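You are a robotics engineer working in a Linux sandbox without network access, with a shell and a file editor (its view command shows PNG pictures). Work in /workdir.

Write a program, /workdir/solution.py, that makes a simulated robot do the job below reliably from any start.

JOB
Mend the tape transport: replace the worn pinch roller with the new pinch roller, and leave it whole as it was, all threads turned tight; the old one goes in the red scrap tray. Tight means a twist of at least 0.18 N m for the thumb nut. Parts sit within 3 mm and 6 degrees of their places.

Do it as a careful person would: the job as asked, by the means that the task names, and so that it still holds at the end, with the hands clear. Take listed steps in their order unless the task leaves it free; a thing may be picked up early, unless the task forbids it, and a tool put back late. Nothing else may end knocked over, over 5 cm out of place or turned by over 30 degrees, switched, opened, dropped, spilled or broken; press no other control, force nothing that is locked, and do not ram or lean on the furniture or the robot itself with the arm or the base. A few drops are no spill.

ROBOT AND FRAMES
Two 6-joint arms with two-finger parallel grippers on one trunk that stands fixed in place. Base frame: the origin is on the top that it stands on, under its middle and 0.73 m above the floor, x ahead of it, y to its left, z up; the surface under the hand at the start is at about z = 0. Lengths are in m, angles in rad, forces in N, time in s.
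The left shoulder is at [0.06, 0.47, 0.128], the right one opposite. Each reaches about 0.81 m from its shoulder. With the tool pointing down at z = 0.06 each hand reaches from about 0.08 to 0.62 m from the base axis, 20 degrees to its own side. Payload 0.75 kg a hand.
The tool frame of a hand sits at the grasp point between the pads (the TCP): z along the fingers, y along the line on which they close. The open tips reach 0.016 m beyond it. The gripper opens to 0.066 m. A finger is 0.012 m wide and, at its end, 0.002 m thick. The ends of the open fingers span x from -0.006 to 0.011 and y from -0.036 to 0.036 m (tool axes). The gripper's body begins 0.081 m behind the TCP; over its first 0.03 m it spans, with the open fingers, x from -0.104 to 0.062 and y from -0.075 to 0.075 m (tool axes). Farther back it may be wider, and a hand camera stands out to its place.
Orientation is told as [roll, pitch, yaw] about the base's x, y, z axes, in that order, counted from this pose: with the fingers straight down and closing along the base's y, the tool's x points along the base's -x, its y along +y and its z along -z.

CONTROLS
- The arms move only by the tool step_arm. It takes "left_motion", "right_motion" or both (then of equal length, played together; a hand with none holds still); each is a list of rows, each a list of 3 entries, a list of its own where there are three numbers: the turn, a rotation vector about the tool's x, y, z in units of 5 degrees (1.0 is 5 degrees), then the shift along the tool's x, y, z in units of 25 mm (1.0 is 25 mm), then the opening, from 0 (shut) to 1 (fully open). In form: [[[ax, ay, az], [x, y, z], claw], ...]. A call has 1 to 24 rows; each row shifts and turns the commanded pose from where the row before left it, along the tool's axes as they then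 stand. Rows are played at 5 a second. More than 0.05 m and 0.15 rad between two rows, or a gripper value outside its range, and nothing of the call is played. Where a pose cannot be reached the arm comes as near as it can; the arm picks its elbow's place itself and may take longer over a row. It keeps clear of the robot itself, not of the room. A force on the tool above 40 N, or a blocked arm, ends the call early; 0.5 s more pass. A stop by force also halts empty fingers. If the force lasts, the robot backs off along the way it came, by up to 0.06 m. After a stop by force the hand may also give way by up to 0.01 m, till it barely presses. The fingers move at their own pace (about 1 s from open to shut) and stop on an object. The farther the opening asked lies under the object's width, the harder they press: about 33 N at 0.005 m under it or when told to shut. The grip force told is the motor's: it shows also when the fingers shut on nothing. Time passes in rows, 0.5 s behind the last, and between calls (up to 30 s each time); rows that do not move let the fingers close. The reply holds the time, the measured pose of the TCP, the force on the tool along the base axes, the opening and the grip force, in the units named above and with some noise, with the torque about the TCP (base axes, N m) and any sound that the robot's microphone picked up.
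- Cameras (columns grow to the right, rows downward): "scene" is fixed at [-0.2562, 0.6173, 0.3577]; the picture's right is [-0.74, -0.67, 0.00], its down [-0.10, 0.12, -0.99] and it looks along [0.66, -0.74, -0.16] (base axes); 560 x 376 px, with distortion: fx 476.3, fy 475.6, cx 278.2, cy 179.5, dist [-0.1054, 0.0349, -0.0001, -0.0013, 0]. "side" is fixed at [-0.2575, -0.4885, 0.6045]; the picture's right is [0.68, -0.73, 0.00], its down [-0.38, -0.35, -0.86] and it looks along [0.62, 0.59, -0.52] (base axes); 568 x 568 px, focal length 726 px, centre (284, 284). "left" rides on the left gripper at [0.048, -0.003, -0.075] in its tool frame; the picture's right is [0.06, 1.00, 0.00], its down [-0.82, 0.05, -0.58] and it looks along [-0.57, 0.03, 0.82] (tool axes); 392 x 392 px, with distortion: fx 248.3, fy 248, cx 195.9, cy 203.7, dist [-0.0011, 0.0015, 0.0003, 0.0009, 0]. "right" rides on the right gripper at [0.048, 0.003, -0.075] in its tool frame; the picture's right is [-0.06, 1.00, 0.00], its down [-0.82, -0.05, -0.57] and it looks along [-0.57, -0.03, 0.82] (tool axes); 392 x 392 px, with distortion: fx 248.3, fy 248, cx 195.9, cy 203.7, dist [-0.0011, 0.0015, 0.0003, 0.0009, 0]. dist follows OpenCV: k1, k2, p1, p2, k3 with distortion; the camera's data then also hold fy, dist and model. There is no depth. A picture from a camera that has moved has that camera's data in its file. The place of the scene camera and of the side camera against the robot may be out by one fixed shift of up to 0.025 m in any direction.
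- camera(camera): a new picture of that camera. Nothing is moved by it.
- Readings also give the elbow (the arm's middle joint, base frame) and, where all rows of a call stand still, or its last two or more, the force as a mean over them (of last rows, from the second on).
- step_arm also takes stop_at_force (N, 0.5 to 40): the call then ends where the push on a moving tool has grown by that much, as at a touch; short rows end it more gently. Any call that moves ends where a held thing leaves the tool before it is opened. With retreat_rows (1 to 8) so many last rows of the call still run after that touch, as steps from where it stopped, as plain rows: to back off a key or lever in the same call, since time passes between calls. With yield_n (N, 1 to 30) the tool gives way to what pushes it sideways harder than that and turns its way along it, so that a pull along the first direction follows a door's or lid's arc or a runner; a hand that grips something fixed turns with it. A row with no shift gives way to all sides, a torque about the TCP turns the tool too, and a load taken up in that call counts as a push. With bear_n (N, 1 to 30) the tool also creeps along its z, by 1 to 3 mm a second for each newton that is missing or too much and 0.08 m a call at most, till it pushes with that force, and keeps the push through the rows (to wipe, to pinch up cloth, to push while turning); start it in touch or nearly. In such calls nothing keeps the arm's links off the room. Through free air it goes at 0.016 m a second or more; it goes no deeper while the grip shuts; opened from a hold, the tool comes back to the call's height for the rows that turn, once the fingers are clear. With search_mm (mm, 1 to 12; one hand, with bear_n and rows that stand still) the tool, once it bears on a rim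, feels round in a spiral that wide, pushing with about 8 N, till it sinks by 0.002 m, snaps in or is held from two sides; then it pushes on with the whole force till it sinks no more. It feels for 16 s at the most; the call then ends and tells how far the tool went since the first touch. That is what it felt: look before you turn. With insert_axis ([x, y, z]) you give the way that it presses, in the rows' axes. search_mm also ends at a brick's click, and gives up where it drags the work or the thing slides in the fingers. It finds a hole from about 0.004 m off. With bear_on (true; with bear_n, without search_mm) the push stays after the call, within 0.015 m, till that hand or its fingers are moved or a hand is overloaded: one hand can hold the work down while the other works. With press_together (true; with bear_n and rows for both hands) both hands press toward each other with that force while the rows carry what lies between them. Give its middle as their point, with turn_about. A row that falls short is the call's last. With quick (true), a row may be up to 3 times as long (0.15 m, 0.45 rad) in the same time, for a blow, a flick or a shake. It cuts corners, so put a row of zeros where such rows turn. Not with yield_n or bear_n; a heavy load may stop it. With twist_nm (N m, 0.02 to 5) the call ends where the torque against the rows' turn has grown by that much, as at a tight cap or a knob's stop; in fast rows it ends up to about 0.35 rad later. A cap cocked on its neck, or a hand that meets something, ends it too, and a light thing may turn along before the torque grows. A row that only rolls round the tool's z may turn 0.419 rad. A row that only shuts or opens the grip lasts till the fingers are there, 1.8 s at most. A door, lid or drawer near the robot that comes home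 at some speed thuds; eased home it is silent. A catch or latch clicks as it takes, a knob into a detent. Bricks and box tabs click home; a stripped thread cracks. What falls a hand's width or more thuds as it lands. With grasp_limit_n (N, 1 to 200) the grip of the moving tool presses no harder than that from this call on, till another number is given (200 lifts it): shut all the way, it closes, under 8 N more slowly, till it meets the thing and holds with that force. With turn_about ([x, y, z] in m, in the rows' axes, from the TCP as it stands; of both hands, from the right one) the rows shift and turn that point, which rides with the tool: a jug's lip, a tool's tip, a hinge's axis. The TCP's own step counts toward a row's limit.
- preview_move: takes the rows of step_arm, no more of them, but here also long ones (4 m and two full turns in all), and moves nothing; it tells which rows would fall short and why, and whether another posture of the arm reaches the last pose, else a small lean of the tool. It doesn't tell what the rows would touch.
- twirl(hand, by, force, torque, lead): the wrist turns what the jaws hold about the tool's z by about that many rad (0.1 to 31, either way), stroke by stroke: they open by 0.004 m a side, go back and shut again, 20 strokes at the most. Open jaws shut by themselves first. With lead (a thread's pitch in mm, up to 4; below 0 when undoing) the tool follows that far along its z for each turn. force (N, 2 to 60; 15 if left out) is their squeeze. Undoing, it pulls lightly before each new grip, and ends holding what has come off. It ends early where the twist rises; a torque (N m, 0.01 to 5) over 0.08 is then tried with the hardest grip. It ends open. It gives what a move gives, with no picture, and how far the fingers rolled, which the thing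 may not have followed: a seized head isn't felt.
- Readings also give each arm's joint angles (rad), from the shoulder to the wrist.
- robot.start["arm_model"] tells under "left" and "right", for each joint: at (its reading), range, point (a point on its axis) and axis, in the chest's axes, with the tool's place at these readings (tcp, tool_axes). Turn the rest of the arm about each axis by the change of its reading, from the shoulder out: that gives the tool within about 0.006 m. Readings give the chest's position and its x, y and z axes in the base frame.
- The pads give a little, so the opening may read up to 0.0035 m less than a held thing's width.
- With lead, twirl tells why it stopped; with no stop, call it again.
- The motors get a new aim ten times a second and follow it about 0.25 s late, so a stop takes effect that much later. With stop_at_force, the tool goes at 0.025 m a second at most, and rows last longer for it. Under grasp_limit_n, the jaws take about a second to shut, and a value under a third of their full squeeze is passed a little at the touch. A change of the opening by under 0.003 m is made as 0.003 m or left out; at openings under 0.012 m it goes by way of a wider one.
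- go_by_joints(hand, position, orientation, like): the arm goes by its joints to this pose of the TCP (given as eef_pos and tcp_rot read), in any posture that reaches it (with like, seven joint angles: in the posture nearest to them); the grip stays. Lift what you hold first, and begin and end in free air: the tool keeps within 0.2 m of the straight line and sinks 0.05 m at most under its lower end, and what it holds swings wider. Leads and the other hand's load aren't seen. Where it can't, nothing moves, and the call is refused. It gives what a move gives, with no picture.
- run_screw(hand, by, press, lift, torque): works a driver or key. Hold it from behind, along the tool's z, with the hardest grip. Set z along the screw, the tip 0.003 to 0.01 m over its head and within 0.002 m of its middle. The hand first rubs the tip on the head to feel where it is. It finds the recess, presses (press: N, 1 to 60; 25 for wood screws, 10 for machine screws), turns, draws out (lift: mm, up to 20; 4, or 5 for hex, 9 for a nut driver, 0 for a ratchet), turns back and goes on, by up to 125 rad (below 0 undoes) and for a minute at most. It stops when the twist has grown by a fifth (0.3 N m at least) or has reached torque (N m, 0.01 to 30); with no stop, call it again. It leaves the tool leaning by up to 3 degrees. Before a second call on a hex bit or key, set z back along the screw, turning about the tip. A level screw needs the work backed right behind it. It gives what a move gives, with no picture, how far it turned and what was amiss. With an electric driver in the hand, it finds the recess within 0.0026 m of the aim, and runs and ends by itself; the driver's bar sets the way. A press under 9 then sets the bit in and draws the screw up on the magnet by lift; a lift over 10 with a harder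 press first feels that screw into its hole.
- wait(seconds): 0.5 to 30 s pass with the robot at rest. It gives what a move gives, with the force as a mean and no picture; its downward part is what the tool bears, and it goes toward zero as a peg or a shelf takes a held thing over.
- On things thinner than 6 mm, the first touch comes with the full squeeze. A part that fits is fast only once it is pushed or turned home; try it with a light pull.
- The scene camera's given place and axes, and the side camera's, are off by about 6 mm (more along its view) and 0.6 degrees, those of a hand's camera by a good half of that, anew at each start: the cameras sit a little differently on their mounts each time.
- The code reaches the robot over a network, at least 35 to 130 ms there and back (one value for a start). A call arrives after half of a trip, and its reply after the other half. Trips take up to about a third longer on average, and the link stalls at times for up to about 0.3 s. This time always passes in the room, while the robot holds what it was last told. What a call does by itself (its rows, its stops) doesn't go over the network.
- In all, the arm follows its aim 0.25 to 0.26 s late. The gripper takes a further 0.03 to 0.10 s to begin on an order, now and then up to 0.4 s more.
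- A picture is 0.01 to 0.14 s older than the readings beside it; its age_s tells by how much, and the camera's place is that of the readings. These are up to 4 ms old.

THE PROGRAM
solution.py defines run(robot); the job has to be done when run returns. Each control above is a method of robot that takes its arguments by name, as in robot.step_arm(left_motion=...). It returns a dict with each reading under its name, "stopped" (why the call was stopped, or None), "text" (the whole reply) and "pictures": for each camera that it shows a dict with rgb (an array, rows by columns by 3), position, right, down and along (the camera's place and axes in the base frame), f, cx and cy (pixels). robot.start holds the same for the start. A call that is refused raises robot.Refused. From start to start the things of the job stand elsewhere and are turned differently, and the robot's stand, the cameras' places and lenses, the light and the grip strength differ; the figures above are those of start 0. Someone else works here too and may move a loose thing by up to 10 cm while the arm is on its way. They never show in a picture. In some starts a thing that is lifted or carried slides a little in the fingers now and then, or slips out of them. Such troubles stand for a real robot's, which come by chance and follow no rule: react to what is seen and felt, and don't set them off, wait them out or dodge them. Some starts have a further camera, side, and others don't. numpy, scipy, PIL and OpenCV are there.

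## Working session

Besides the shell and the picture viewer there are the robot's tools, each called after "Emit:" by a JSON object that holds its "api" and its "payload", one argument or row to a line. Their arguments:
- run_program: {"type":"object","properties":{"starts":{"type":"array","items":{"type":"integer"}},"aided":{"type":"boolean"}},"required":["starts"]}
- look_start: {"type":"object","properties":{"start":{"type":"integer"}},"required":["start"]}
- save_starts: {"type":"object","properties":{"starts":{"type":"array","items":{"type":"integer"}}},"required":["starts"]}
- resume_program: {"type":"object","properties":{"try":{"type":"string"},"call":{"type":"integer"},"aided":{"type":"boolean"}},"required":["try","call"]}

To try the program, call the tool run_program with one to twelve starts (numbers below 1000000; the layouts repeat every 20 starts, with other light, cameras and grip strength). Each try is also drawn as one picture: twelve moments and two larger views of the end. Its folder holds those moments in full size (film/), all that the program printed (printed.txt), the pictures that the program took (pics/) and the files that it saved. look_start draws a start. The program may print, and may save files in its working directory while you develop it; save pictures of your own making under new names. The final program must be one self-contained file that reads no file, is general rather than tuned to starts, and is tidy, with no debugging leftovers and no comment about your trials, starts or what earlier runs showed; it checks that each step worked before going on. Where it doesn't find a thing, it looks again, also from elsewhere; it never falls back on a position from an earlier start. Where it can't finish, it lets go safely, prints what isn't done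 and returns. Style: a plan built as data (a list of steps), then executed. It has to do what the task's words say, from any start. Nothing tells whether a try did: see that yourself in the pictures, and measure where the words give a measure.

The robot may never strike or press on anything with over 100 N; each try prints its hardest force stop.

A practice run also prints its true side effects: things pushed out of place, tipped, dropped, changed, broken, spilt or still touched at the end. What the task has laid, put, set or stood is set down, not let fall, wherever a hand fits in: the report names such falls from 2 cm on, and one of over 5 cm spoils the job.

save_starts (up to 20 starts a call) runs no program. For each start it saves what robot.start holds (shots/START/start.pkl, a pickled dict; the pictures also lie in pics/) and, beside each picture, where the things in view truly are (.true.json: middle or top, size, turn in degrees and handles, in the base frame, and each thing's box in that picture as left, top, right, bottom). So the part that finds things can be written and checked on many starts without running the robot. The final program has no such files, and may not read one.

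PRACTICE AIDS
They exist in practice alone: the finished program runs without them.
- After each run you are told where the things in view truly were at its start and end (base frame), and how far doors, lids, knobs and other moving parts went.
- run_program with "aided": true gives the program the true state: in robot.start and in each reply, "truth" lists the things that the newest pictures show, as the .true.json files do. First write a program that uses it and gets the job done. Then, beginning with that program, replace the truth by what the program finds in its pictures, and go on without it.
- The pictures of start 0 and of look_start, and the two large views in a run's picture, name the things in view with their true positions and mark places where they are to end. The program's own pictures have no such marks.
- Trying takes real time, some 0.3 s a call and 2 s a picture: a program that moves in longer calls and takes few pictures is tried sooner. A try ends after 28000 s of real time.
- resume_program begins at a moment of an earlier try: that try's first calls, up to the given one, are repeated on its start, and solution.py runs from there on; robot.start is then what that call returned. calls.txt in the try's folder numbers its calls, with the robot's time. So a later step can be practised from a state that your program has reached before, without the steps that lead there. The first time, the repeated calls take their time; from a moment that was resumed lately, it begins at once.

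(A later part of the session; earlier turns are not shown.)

Emit:
{"api": "run_program", "payload": {
  "starts": [0,2,3,5,7,8,11,13,16,18],
  "aided": true
}}

```text
start 0: the program ran to its end; ended at 1040 s after 753 calls; force stops 1, the hardest at 40 N; side effects: none; picture: runs/013_start0/film.png
truly, at the start (base frame, m): tape guide middle [0.335, 0.172, 0.063], turned -90.0 degrees; tape guide middle [0.335, 0.008, 0.063], turned -90.0 degrees; new pinch roller middle [0.246, -0.205, 0.017], turned -21.0 degrees; roller cap middle [0.321, 0.062, 0.07], turned -90.0 degrees; head shield middle [0.335, 0.09, 0.088], turned -90.0 degrees; cover spacer middle [0.335, 0.172, 0.092], turned -90.0 degrees; head cover middle [0.335, 0.09, 0.105], turned -90.0 degrees; thumb nut middle [0.335, 0.172, 0.118], turned -90.0 degrees; thumb nut middle [0.335, 0.008, 0.118], turned -90.0 degrees; worn pinch roller middle [0.321, 0.062, 0.056], turned -90.0 degrees; scrap top [0.43, -0.175, 0.013], turned -90.0 degrees; tape transport middle [0.335, 0.09, 0.066], turned -90.0 degrees; tape transport work board middle [0.335, 0.09, 0.005], turned -90.0 degrees; red scrap tray middle [0.43, -0.175, 0.02], turned -90.0 degrees; tape transport leaflet middle [0.605, 0.09, 0.133], turned -90.0 degrees
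truly, at the end (base frame, m): tape guide middle [0.334, 0.173, 0.063], turned -90.0 degrees; tape guide middle [0.333, 0.009, 0.063], turned -91.0 degrees; new pinch roller middle [0.319, 0.062, 0.056], turned -20.0 degrees; roller cap middle [0.319, 0.063, 0.07], turned -69.0 degrees; head shield middle [0.333, 0.09, 0.088], turned -91.0 degrees; cover spacer middle [0.334, 0.172, 0.092], turned -92.0 degrees; head cover middle [0.333, 0.09, 0.105], turned -90.0 degrees; thumb nut middle [0.334, 0.173, 0.118], turned -90.0 degrees; thumb nut middle [0.332, 0.009, 0.118], turned -78.0 degrees; worn pinch roller middle [0.431, -0.174, 0.021], turned -90.0 degrees; scrap top [0.43, -0.175, 0.013], turned -90.0 degrees; yellow choir t-shirt middle [0.28, -0.454, 0.033], its own corners (two of the hem, then the upper outer ends) [[0.214, -0.457, 0.002], [0.271, -0.459, 0.001], [0.308, -0.552, 0.001], [0.223, -0.376, 0.006]], the middle of its top edge [0.362, -0.46, 0.002], 20% lying open; tape transport middle [0.333, 0.091, 0.066], turned -90.0 degrees; red scrap tray middle [0.43, -0.175, 0.02], turned -90.0 degrees; tape transport work board middle [0.335, 0.09, 0.005], turned -90.0 degrees; orange record cloth middle [0.278, 0.613, 0.02], its own corners [[0.265, 0.605, 0.001], [0.205, 0.541, 0.006], [0.345, 0.55, 0.001], [0.32, 0.688, 0.001]], 29% lying open
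DONE

start 2: the program ran to its end; ended at 977 s after 667 calls; force stops 1, the hardest at 40 N; side effects: none; picture: runs/013_start2/film.png
truly, at the start (base frame, m): tape guide middle [0.335, 0.122, 0.063], turned -90.0 degrees; tape guide middle [0.335, -0.042, 0.063], turned -90.0 degrees; new pinch roller middle [0.259, -0.247, 0.017], turned -58.0 degrees; roller cap middle [0.321, 0.012, 0.07], turned -90.0 degrees; head shield middle [0.335, 0.04, 0.088], turned -90.0 degrees; cover spacer middle [0.335, 0.122, 0.092], turned -90.0 degrees; head cover middle [0.335, 0.04, 0.105], turned -90.0 degrees; thumb nut middle [0.335, 0.122, 0.118], turned -90.0 degrees; thumb nut middle [0.335, -0.042, 0.118], turned -90.0 degrees; worn pinch roller middle [0.321, 0.012, 0.056], turned -90.0 degrees; scrap top [0.43, -0.225, 0.013], turned -90.0 degrees; tape transport middle [0.335, 0.04, 0.066], turned -90.0 degrees; tape transport work board middle [0.335, 0.04, 0.005], turned -90.0 degrees; red scrap tray middle [0.43, -0.225, 0.02], turned -90.0 degrees; tape transport leaflet middle [0.605, 0.04, 0.133], turned -90.0 degrees
truly, at the end (base frame, m): tape guide middle [0.334, 0.122, 0.063], turned -90.0 degrees; tape guide middle [0.334, -0.042, 0.063], turned -90.0 degrees; new pinch roller middle [0.321, 0.012, 0.056], turned -58.0 degrees; roller cap middle [0.32, 0.012, 0.07], turned -114.0 degrees; head shield middle [0.334, 0.04, 0.088], turned 90.0 degrees; cover spacer middle [0.333, 0.123, 0.092], turned -89.0 degrees; head cover middle [0.334, 0.041, 0.105], turned -90.0 degrees; thumb nut middle [0.333, 0.122, 0.118], turned -95.0 degrees; thumb nut middle [0.334, -0.042, 0.118], turned 138.0 degrees; worn pinch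 roller middle [0.429, -0.227, 0.021], turned -91.0 degrees; scrap top [0.43, -0.226, 0.013], turned -90.0 degrees; yellow choir t-shirt middle [0.28, -0.504, 0.033], its own corners (two of the hem, then the upper outer ends) [[0.214, -0.507, 0.002], [0.27, -0.509, 0.001], [0.308, -0.603, 0.001], [0.222, -0.426, 0.006]], the middle of its top edge [0.362, -0.51, 0.002], 20% lying open; red scrap tray middle [0.43, -0.226, 0.02], turned -90.0 degrees; orange record cloth middle [0.278, 0.563, 0.02], its own corners [[0.265, 0.555, 0.001], [0.205, 0.491, 0.006], [0.345, 0.5, 0.001], [0.32, 0.638, 0.001]], 29% lying open; tape transport middle [0.334, 0.04, 0.066], turned -90.0 degrees; tape transport work board middle [0.335, 0.04, 0.005], turned -90.0 degrees
lay_aside right nut: the transport is not where it was
lay_aside right nut: the transport is not where it was
lay_aside right nut: the transport is not where it was
put_on left spacer: the transport is not where it was
DONE

start 3: the program ran to its end; ended at 1020 s after 706 calls; force stops 1, the hardest at 40 N; side effects: none; picture: runs/013_start3/film.png
truly, at the start (base frame, m): tape guide middle [0.335, 0.172, 0.063], turned -90.0 degrees; tape guide middle [0.335, 0.008, 0.063], turned -90.0 degrees; new pinch roller middle [0.273, -0.177, 0.017], turned -34.0 degrees; roller cap middle [0.321, 0.062, 0.07], turned -90.0 degrees; head shield middle [0.335, 0.09, 0.088], turned -90.0 degrees; cover spacer middle [0.335, 0.008, 0.092], turned -90.0 degrees; head cover middle [0.335, 0.09, 0.105], turned -90.0 degrees; thumb nut middle [0.335, 0.172, 0.118], turned -90.0 degrees; thumb nut middle [0.335, 0.008, 0.118], turned -90.0 degrees; worn pinch roller middle [0.321, 0.062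, 0.056], turned -90.0 degrees; scrap top [0.43, -0.175, 0.013], turned -90.0 degrees; tape transport middle [0.335, 0.09, 0.066], turned -90.0 degrees; tape transport work board middle [0.335, 0.09, 0.005], turned -90.0 degrees; red scrap tray middle [0.43, -0.175, 0.02], turned -90.0 degrees; tape transport leaflet middle [0.605, 0.09, 0.133], turned -90.0 degrees
truly, at the end (base frame, m): tape guide middle [0.334, 0.17, 0.063], turned -90.0 degrees; tape guide middle [0.334, 0.006, 0.063], turned -90.0 degrees; new pinch roller middle [0.32, 0.06, 0.056], turned -35.0 degrees; roller cap middle [0.32, 0.06, 0.07], turned -64.0 degrees; head shield middle [0.334, 0.087, 0.088], turned -90.0 degrees; cover spacer middle [0.333, 0.006, 0.092], turned -76.0 degrees; head cover middle [0.334, 0.087, 0.105], turned -90.0 degrees; thumb nut middle [0.334, 0.17, 0.118], turned -131.0 degrees; thumb nut middle [0.334, 0.006, 0.118], turned -81.0 degrees; worn pinch roller middle [0.432, -0.177, 0.021], turned -90.0 degrees; scrap top [0.431, -0.176, 0.013], turned -90.0 degrees; yellow choir t-shirt middle [0.28, -0.454, 0.033], its own corners (two of the hem, then the upper outer ends) [[0.214, -0.457, 0.002], [0.271, -0.459, 0.001], [0.308, -0.552, 0.001], [0.223, -0.376, 0.006]], the middle of its top edge [0.362, -0.46, 0.002], 20% lying open; tape transport middle [0.334, 0.088, 0.066], turned -90.0 degrees; red scrap tray middle [0.431, -0.176, 0.02], turned -90.0 degrees; tape transport work board middle [0.336, 0.089, 0.005], turned -90.0 degrees; orange record cloth middle [0.278, 0.613, 0.02], its own corners [[0.265, 0.605, 0.001], [0.205, 0.541, 0.006], [0.345, 0.55, 0.001], [0.32, 0.688, 0.001]], 29% lying open
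tighten left nut: the fingers lost the left nut
DONE

start 5: the program ran to its end; ended at 873 s after 583 calls; force stops 1, the hardest at 49 N; side effects: none; picture: runs/013_start5/film.png
truly, at the start (base frame, m): tape guide middle [0.335, 0.272, 0.063], turned -90.0 degrees; tape guide middle [0.335, 0.108, 0.063], turned -90.0 degrees; new pinch roller middle [0.238, -0.05, 0.017], turned -107.0 degrees; roller cap middle [0.321, 0.162, 0.07], turned -90.0 degrees; head shield middle [0.335, 0.19, 0.088], turned -90.0 degrees; head cover middle [0.335, 0.19, 0.105], turned -90.0 degrees; thumb nut middle [0.335, 0.272, 0.118], turned -90.0 degrees; thumb nut middle [0.335, 0.108, 0.118], turned -90.0 degrees; worn pinch roller middle [0.321, 0.162, 0.056], turned -90.0 degrees; scrap top [0.348, -0.033, 0.013], turned -131.0 degrees; yellow choir t-shirt middle [0.28, -0.354, 0.033], its own corners (two of the hem, then the upper outer ends) [[0.214, -0.357, 0.002], [0.271, -0.359, 0.001], [0.308, -0.452, 0.001], [0.223, -0.276, 0.006]], the middle of its top edge [0.362, -0.36, 0.002], 20% lying open; tape transport middle [0.335, 0.19, 0.066], turned -90.0 degrees; tape transport work board middle [0.335, 0.19, 0.005], turned -90.0 degrees; plywood locker door middle [0.339, -0.835, 0.325], turned to 0.0 degrees (shut 0.0, open 85.0); tape transport leaflet middle [0.605, 0.19, 0.133], turned -90.0 degrees
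truly, at the end (base frame, m): tape guide middle [0.332, 0.272, 0.063], turned -90.0 degrees; tape guide middle [0.333, 0.108, 0.063], turned -89.0 degrees; new pinch roller middle [0.319, 0.162, 0.056], turned -107.0 degrees; roller cap middle [0.319, 0.162, 0.07], turned -90.0 degrees; head shield middle [0.332, 0.19, 0.088], turned 91.0 degrees; head cover middle [0.332, 0.191, 0.105], turned -89.0 degrees; thumb nut middle [0.332, 0.273, 0.118], turned -117.0 degrees; thumb nut middle [0.333, 0.109, 0.118], turned 29.0 degrees; worn pinch roller middle [0.35, -0.032, 0.021], turned -86.0 degrees; scrap top [0.348, -0.031, 0.013], turned -131.0 degrees; yellow choir t-shirt middle [0.28, -0.354, 0.033], its own corners (two of the hem, then the upper outer ends) [[0.214, -0.357, 0.002], [0.271, -0.359, 0.001], [0.308, -0.452, 0.001], [0.223, -0.276, 0.006]], the middle of its top edge [0.362, -0.36, 0.002], 20% lying open; tape transport middle [0.332, 0.191, 0.066], turned -90.0 degrees; tape transport work board middle [0.335, 0.19, 0.005], turned -90.0 degrees; red scrap tray middle [0.348, -0.031, 0.02], turned -131.0 degrees; tape transport leaflet middle [0.605, 0.19, 0.133], turned -90.0 degrees; orange record cloth middle [0.278, 0.713, 0.02], its own corners [[0.265, 0.705, 0.001], [0.205, 0.641, 0.006], [0.345, 0.65, 0.001], [0.32, 0.788, 0.001]], 29% lying open
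truly, parts that move: plywood locker door turns from 0 (shut) to 85 (open) degrees: 0 at the start, 0 to 0 on the way, 0 at the end
lay_aside right nut: the transport is not where it was
lay_aside left spacer: the transport is not where it was
DONE

start 7: the program ran to its end; ended at 1264 s after 1066 calls; force stops 3, the hardest at 40 N; side effects: none; picture: runs/013_start7/film.png
truly, at the start (base frame, m): tape guide middle [0.335, 0.172, 0.063], turned -90.0 degrees; tape guide middle [0.335, 0.008, 0.063], turned -90.0 degrees; new pinch roller middle [0.166, -0.161, 0.014], turned 75.0 degrees; roller cap middle [0.321, 0.062, 0.07], turned -90.0 degrees; head shield middle [0.335, 0.09, 0.088], turned -90.0 degrees; cover spacer middle [0.335, 0.008, 0.092], turned -90.0 degrees; head cover middle [0.335, 0.09, 0.105], turned -90.0 degrees; thumb nut middle [0.335, 0.172, 0.118], turned -90.0 degrees; thumb nut middle [0.335, 0.008, 0.118], turned -90.0 degrees; worn pinch roller middle [0.321, 0.062, 0.056], turned -90.0 degrees; scrap top [0.314, -0.156, 0.013], turned -128.0 degrees; red scrap tray middle [0.314, -0.156, 0.02], turned -128.0 degrees; tape transport middle [0.335, 0.09, 0.066], turned -90.0 degrees; tape transport work board middle [0.335, 0.09, 0.005], turned -90.0 degrees; tape transport leaflet middle [0.605, 0.09, 0.133], turned -90.0 degrees
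truly, at the end (base frame, m): tape guide middle [0.317, 0.151, 0.063], turned -81.0 degrees; tape guide middle [0.341, -0.011, 0.063], turned -82.0 degrees; new pinch roller middle [0.319, 0.04, 0.056], turned 84.0 degrees; roller cap middle [0.319, 0.04, 0.07], turned -67.0 degrees; head shield middle [0.328, 0.071, 0.088], turned 98.0 degrees; head cover middle [0.328, 0.071, 0.105], turned -82.0 degrees; thumb nut middle [0.203, 0.433, 0.012], turned 102.0 degrees; thumb nut middle [0.341, -0.011, 0.118], turned 143.0 degrees; worn pinch roller middle [0.317, -0.154, 0.021], turned -72.0 degrees; scrap top [0.314, -0.156, 0.013], turned -128.0 degrees; orange record cloth middle [0.278, 0.613, 0.02], its own corners [[0.265, 0.605, 0.001], [0.205, 0.541, 0.006], [0.345, 0.55, 0.001], [0.32, 0.688, 0.001]], 29% lying open; yellow choir t-shirt middle [0.28, -0.454, 0.033], its own corners (two of the hem, then the upper outer ends) [[0.214, -0.457, 0.002], [0.27, -0.459, 0.001], [0.308, -0.553, 0.001], [0.222, -0.376, 0.006]], the middle of its top edge [0.362, -0.46, 0.002], 20% lying open; red scrap tray middle [0.314, -0.156, 0.02], turned -128.0 degrees; tape transport work board middle [0.335, 0.09, 0.005], turned -90.0 degrees; tape transport middle [0.329, 0.07, 0.066], turned -82.0 degrees
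unscrew right nut: the left arm was stopped: stopped in row 20 (left hand): the force on the tool passed its limit at 40 N (the readings are from after the stop); the commanded pose is now the measured one
push_home cap: the cap is not home
push_home cap: the cap is not home
put_on shield: the shield does not go on
put_on shield: the shield does not go on
start_nut right nut: the right nut slipped out of the fingers
tighten right nut: the fingers lost the right nut
start_nut left nut: the left nut slipped out of the fingers
start_nut left nut: the fingers missed the left nut
start_nut left nut: the fingers missed the left nut
start_nut left nut: the fingers missed the left nut
start_nut left nut: the fingers missed the left nut
FAILED at 22

start 8: the program ran to its end; ended at 926 s after 637 calls; force stops 1, the hardest at 40 N; side effects: none; picture: runs/013_start8/film.png
truly, at the start (base frame, m): tape guide middle [0.335, 0.222, 0.063], turned -90.0 degrees; tape guide middle [0.335, 0.058, 0.063], turned -90.0 degrees; new pinch roller middle [0.232, -0.111, 0.017], turned -5.0 degrees; roller cap middle [0.321, 0.112, 0.07], turned -90.0 degrees; head shield middle [0.335, 0.14, 0.088], turned -90.0 degrees; head cover middle [0.335, 0.14, 0.105], turned -90.0 degrees; thumb nut middle [0.335, 0.222, 0.118], turned -90.0 degrees; thumb nut middle [0.335, 0.058, 0.118], turned -90.0 degrees; worn pinch roller middle [0.321, 0.112, 0.056], turned -90.0 degrees; scrap top [0.43, -0.125, 0.013], turned -90.0 degrees; tape transport middle [0.335, 0.14, 0.066], turned -90.0 degrees; tape transport work board middle [0.335, 0.14, 0.005], turned -90.0 degrees; red scrap tray middle [0.43, -0.125, 0.02], turned -90.0 degrees; tape transport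 leaflet middle [0.605, 0.14, 0.133], turned -90.0 degrees; yellow choir t-shirt middle [0.28, -0.404, 0.033], its own corners (two of the hem, then the upper outer ends) [[0.214, -0.407, 0.002], [0.27, -0.409, 0.001], [0.308, -0.503, 0.001], [0.222, -0.326, 0.006]], the middle of its top edge [0.362, -0.41, 0.002], 20% lying open
truly, at the end (base frame, m): tape guide middle [0.334, 0.222, 0.063], turned -91.0 degrees; tape guide middle [0.331, 0.058, 0.063], turned -91.0 degrees; new pinch roller middle [0.318, 0.112, 0.056], turned -5.0 degrees; roller cap middle [0.318, 0.112, 0.07], turned -62.0 degrees; head shield middle [0.332, 0.139, 0.088], turned 89.0 degrees; head cover middle [0.332, 0.141, 0.105], turned -91.0 degrees; thumb nut middle [0.333, 0.222, 0.118], turned -111.0 degrees; thumb nut middle [0.331, 0.058, 0.118], turned -98.0 degrees; worn pinch roller middle [0.431, -0.125, 0.021], turned -90.0 degrees; scrap top [0.43, -0.125, 0.013], turned -90.0 degrees; yellow choir t-shirt middle [0.28, -0.404, 0.033], its own corners (two of the hem, then the upper outer ends) [[0.214, -0.407, 0.002], [0.27, -0.409, 0.001], [0.308, -0.503, 0.001], [0.222, -0.326, 0.006]], the middle of its top edge [0.362, -0.41, 0.002], 20% lying open; tape transport middle [0.332, 0.14, 0.066], turned -91.0 degrees; tape transport work board middle [0.335, 0.14, 0.005], turned -90.0 degrees; red scrap tray middle [0.43, -0.125, 0.02], turned -90.0 degrees; orange record cloth middle [0.278, 0.663, 0.02], its own corners [[0.265, 0.655, 0.001], [0.205, 0.591, 0.006], [0.345, 0.6, 0.001], [0.32, 0.738, 0.001]], 29% lying open; tape transport leaflet middle [0.605, 0.14, 0.133], turned -90.0 degrees
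DONE

start 11: the program ran to its end; ended at 506 s after 328 calls; force stops 0; side effects: none; picture: runs/013_start11/film.png
truly, at the start (base frame, m): tape guide middle [0.335, 0.272, 0.063], turned -90.0 degrees; tape guide middle [0.335, 0.108, 0.063], turned -90.0 degrees; new pinch roller middle [0.138, -0.001, 0.008], turned 106.0 degrees; roller cap middle [0.321, 0.162, 0.07], turned -90.0 degrees; head shield middle [0.335, 0.19, 0.088], turned -90.0 degrees; cover spacer middle [0.335, 0.272, 0.092], turned -90.0 degrees; head cover middle [0.335, 0.19, 0.105], turned -90.0 degrees; thumb nut middle [0.335, 0.272, 0.118], turned -90.0 degrees; thumb nut middle [0.335, 0.108, 0.118], turned -90.0 degrees; worn pinch roller middle [0.321, 0.162, 0.056], turned -90.0 degrees; scrap top [0.43, -0.075, 0.013], turned -90.0 degrees; yellow choir t-shirt middle [0.28, -0.354, 0.033], its own corners (two of the hem, then the upper outer ends) [[0.214, -0.357, 0.002], [0.271, -0.359, 0.001], [0.308, -0.452, 0.001], [0.223, -0.276, 0.006]], the middle of its top edge [0.362, -0.36, 0.002], 20% lying open; tape transport middle [0.335, 0.19, 0.066], turned -90.0 degrees; plywood locker door middle [0.339, -0.835, 0.325], turned to 0.0 degrees (shut 0.0, open 85.0); tape transport work board middle [0.335, 0.19, 0.005], turned -90.0 degrees; tape transport leaflet middle [0.605, 0.19, 0.133], turned -90.0 degrees
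truly, at the end (base frame, m): tape guide middle [0.335, 0.271, 0.063], turned -90.0 degrees; tape guide middle [0.336, 0.107, 0.063], turned -90.0 degrees; new pinch roller middle [0.138, -0.001, 0.008], turned 106.0 degrees; roller cap middle [0.21, 0.0, 0.031], turned -90.0 degrees; head shield middle [0.351, 0.476, 0.017], turned 0.0 degrees; cover spacer middle [0.207, 0.35, 0.016], turned -90.0 degrees; cover spacer middle [0.206, 0.3, 0.016], turned -87.0 degrees; head cover middle [0.351, 0.38, 0.015], turned 0.0 degrees; thumb nut middle [0.209, 0.471, 0.016], turned -172.0 degrees; thumb nut middle [0.208, 0.41, 0.016], turned 128.0 degrees; worn pinch roller middle [0.21, 0.0, 0.017], turned -91.0 degrees; scrap top [0.43, -0.075, 0.013], turned -90.0 degrees; yellow choir t-shirt middle [0.28, -0.354, 0.033], its own corners (two of the hem, then the upper outer ends) [[0.214, -0.357, 0.002], [0.271, -0.359, 0.001], [0.308, -0.452, 0.001], [0.223, -0.276, 0.006]], the middle of its top edge [0.362, -0.36, 0.002], 20% lying open; tape transport middle [0.335, 0.189, 0.066], turned -90.0 degrees; tape transport work board middle [0.335, 0.19, 0.005], turned -90.0 degrees; red scrap tray middle [0.43, -0.075, 0.02], turned -90.0 degrees
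truly, parts that move: plywood locker door turns from 0 (shut) to 85 (open) degrees: 0 at the start, 0 to 0 on the way, 0 at the end
unscrew left nut: the fingers lost the left nut
unscrew left nut: the fingers lost the left nut
put_on new roller: the new roller is not where it was
put_on new roller: the new roller is not where it was
put_on new roller: the new roller is not where it was
put_on new roller: the new roller is not where it was
put_on new roller: the new roller is not where it was
FAILED at 12

start 13: the program ran to its end; ended at 534 s after 344 calls; force stops 0; side effects: dk cap is still touched; dk cap does not stay where it was left; picture: runs/013_start13/film.png
truly, at the start (base frame, m): tape guide middle [0.335, 0.172, 0.063], turned -90.0 degrees; tape guide middle [0.335, 0.008, 0.063], turned -90.0 degrees; new pinch roller middle [0.141, -0.127, 0.008], turned 67.0 degrees; roller cap middle [0.321, 0.062, 0.07], turned -90.0 degrees; head shield middle [0.335, 0.09, 0.088], turned -90.0 degrees; head cover middle [0.335, 0.09, 0.105], turned -90.0 degrees; thumb nut middle [0.335, 0.172, 0.118], turned -90.0 degrees; thumb nut middle [0.335, 0.008, 0.118], turned -90.0 degrees; worn pinch roller middle [0.321, 0.062, 0.056], turned -90.0 degrees; scrap top [0.286, -0.186, 0.013], turned -91.0 degrees; tape transport middle [0.335, 0.09, 0.066], turned -90.0 degrees; tape transport work board middle [0.335, 0.09, 0.005], turned -90.0 degrees; red scrap tray middle [0.286, -0.186, 0.02], turned -91.0 degrees; tape transport leaflet middle [0.605, 0.052, 0.133], turned -90.0 degrees; yellow choir t-shirt middle [0.28, -0.454, 0.033], its own corners (two of the hem, then the upper outer ends) [[0.214, -0.457, 0.002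], [0.27, -0.459, 0.001], [0.308, -0.553, 0.001], [0.222, -0.376, 0.006]], the middle of its top edge [0.362, -0.46, 0.002], 20% lying open
truly, at the end (base frame, m): tape guide middle [0.335, 0.172, 0.063], turned -90.0 degrees; tape guide middle [0.333, 0.008, 0.063], turned -90.0 degrees; new pinch roller middle [0.32, 0.062, 0.056], turned 67.0 degrees; roller cap middle [0.317, 0.063, 0.086], turned 14.0 degrees; head shield middle [0.35, 0.373, 0.017], turned 180.0 degrees; cover spacer middle [0.208, 0.27, 0.016], turned -97.0 degrees; cover spacer middle [0.207, 0.22, 0.016], turned -90.0 degrees; head cover middle [0.35, 0.277, 0.015], turned 0.0 degrees; thumb nut middle [0.208, 0.39, 0.016], turned -76.0 degrees; thumb nut middle [0.208, 0.33, 0.016], turned 136.0 degrees; worn pinch roller middle [0.208, 0.001, 0.017], turned -90.0 degrees; scrap top [0.286, -0.186, 0.013], turned -91.0 degrees; tape transport middle [0.334, 0.09, 0.066], turned -90.0 degrees; tape transport work board middle [0.335, 0.09, 0.005], turned -90.0 degrees; yellow choir t-shirt middle [0.28, -0.454, 0.033], its own corners (two of the hem, then the upper outer ends) [[0.214, -0.457, 0.002], [0.27, -0.459, 0.001], [0.308, -0.553, 0.001], [0.222, -0.376, 0.006]], the middle of its top edge [0.362, -0.46, 0.002], 20% lying open; red scrap tray middle [0.286, -0.186, 0.02], turned -91.0 degrees
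put_on cap: the cap does not go on
put_on cap: the cap does not go on
put_on cap: the cap does not go on
put_on cap: the cap does not go on
put_on cap: the cap does not go on
FAILED at 13

start 16: the program ran to its end; ended at 184 s after 108 calls; force stops 4, the hardest at 48 N; side effects: dk board is still touched; dk nut1 is still touched; picture: runs/013_start16/film.png
truly, at the start (base frame, m): tape guide middle [0.335, 0.008, 0.063], turned -90.0 degrees; new pinch roller middle [0.211, -0.123, 0.017], turned -77.0 degrees; roller cap middle [0.321, 0.062, 0.07], turned -90.0 degrees; head shield middle [0.335, 0.09, 0.088], turned -90.0 degrees; cover spacer middle [0.335, 0.008, 0.092], turned -90.0 degrees; head cover middle [0.335, 0.09, 0.105], turned -90.0 degrees; thumb nut middle [0.335, 0.172, 0.118], turned -90.0 degrees; thumb nut middle [0.335, 0.008, 0.118], turned -90.0 degrees; worn pinch roller middle [0.321, 0.062, 0.056], turned -90.0 degrees; scrap top [0.352, -0.13, 0.013], turned 31.0 degrees; red scrap tray middle [0.352, -0.13, 0.02], turned 31.0 degrees; tape transport middle [0.335, 0.09, 0.066], turned -90.0 degrees; tape transport work board middle [0.335, 0.09, 0.005], turned -90.0 degrees; tape transport leaflet middle [0.605, 0.09, 0.133], turned -90.0 degrees
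truly, at the end (base frame, m): tape guide middle [0.335, 0.008, 0.063], turned -90.0 degrees; new pinch roller middle [0.211, -0.123, 0.017], turned -77.0 degrees; roller cap middle [0.321, 0.062, 0.07], turned -90.0 degrees; head shield middle [0.335, 0.09, 0.088], turned -90.0 degrees; cover spacer middle [0.335, 0.008, 0.092], turned -90.0 degrees; head cover middle [0.335, 0.09, 0.105], turned -90.0 degrees; thumb nut middle [0.206, 0.392, 0.016], turned -76.0 degrees; thumb nut middle [0.335, 0.008, 0.118], turned -90.0 degrees; worn pinch roller middle [0.321, 0.062, 0.056], turned -90.0 degrees; scrap top [0.352, -0.13, 0.013], turned 31.0 degrees; orange record cloth middle [0.278, 0.613, 0.02], its own corners [[0.265, 0.605, 0.001], [0.205, 0.541, 0.006], [0.345, 0.55, 0.001], [0.32, 0.688, 0.001]], 29% lying open; yellow choir t-shirt middle [0.28, -0.454, 0.033], its own corners (two of the hem, then the upper outer ends) [[0.214, -0.457, 0.002], [0.27, -0.459, 0.001], [0.308, -0.553, 0.001], [0.222, -0.376, 0.006]], the middle of its top edge [0.362, -0.46, 0.002], 20% lying open; red scrap tray middle [0.352, -0.13, 0.02], turned 31.0 degrees; tape transport middle [0.335, 0.09, 0.066], turned -90.0 degrees; tape transport work board middle [0.335, 0.09, 0.005], turned -90.0 degrees
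lay_aside left nut: the transport is not where it was
lay_aside left nut: the left arm was stopped: stopped in row 4 (left hand): the force on the tool passed its limit at 43 N (the readings are from after the stop); the commanded pose is now the measured one
lay_aside left nut: the left arm was stopped: stopped in row 4 (left hand): the force on the tool passed its limit at 47 N (the readings are from after the stop); the commanded pose is now the measured one
lay_aside left nut: the left arm was stopped: stopped in row 4 (left hand): the force on the tool passed its limit at 40 N (the readings are from after the stop); the commanded pose is now the measured one
lay_aside left nut: the left arm was stopped: stopped in row 5 (left hand): the force on the tool passed its limit at 48 N (the readings are from after the stop); the commanded pose is now the measured one
FAILED at 4

start 18: the program ran to its end; ended at 1098 s after 768 calls; force stops 0; side effects: none; picture: runs/013_start18/film.png
truly, at the start (base frame, m): tape guide middle [0.335, 0.122, 0.063], turned -90.0 degrees; tape guide middle [0.335, -0.042, 0.063], turned -90.0 degrees; new pinch roller middle [0.166, -0.184, 0.014], turned -12.0 degrees; roller cap middle [0.321, 0.012, 0.07], turned -90.0 degrees; head shield middle [0.335, 0.04, 0.088], turned -90.0 degrees; cover spacer middle [0.335, -0.042, 0.092], turned -90.0 degrees; head cover middle [0.335, 0.04, 0.105], turned -90.0 degrees; thumb nut middle [0.335, 0.122, 0.118], turned -90.0 degrees; thumb nut middle [0.335, -0.042, 0.118], turned -90.0 degrees; worn pinch roller middle [0.321, 0.012, 0.056], turned -90.0 degrees; scrap top [0.293, -0.203, 0.013], turned -1.0 degrees; tape transport middle [0.335, 0.04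, 0.066], turned -90.0 degrees; red scrap tray middle [0.293, -0.203, 0.02], turned -1.0 degrees; tape transport work board middle [0.335, 0.04, 0.005], turned -90.0 degrees; tape transport leaflet middle [0.605, 0.04, 0.133], turned -90.0 degrees
truly, at the end (base frame, m): tape guide middle [0.334, 0.122, 0.063], turned -91.0 degrees; tape guide middle [0.332, -0.041, 0.063], turned -91.0 degrees; new pinch roller middle [0.319, 0.013, 0.056], turned -13.0 degrees; roller cap middle [0.319, 0.013, 0.07], turned -60.0 degrees; head shield middle [0.333, 0.04, 0.088], turned 89.0 degrees; cover spacer middle [0.332, -0.042, 0.092], turned -83.0 degrees; head cover middle [0.333, 0.041, 0.105], turned -91.0 degrees; thumb nut middle [0.334, 0.123, 0.118], turned -92.0 degrees; thumb nut middle [0.332, -0.041, 0.118], turned 116.0 degrees; worn pinch roller middle [0.296, -0.201, 0.021], turned -92.0 degrees; scrap top [0.293, -0.203, 0.013], turned -1.0 degrees; red scrap tray middle [0.293, -0.203, 0.02], turned -1.0 degrees; yellow choir t-shirt middle [0.28, -0.504, 0.033], its own corners (two of the hem, then the upper outer ends) [[0.214, -0.507, 0.002], [0.27, -0.509, 0.001], [0.308, -0.603, 0.001], [0.222, -0.426, 0.006]], the middle of its top edge [0.362, -0.51, 0.002], 20% lying open; orange record cloth middle [0.278, 0.563, 0.02], its own corners [[0.265, 0.555, 0.001], [0.205, 0.491, 0.006], [0.345, 0.5, 0.001], [0.32, 0.638, 0.001]], 29% lying open; tape transport middle [0.333, 0.041, 0.066], turned -91.0 degrees; tape transport work board middle [0.335, 0.04, 0.005], turned -90.0 degrees
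lay_aside left spacer: the transport is not where it was
lay_aside right spacer: the transport is not where it was
put_on left spacer: the transport is not where it was
tighten right nut: the fingers lost the right nut
DONE
```

```bash
cd /workdir; ls; ls runs | tail -20; wc -l src/*.py
```

```text
__pycache__
an1.py
an2.py
an3.py
an4.py
an5.py
an6.py
an7.py
build.sh
core.py
dev.py
ed.py
exp006.py
fake.py
harness.py
job.py
mont.py
pic.py
pics
rect.py
replay.py
runs
shots
sim.py
solution.py
src
start0
t_calib.py
t_find.py
t_hand.py
t_replay.py
tools.py
v
vis0.py
006_start3
006_start5
006_start6
006_start8
007_start0
008_start0
009_start0
010_start0
011_start0
012_start0
013_start0
013_start11
013_start13
013_start16
013_start18
013_start2
013_start3
013_start5
013_start7
013_start8
  210 src/a_geometry.py
  196 src/b_vision.py
  243 src/c_arm.py
  287 src/d_world.py
  614 src/e_job.py
 1550 total
```

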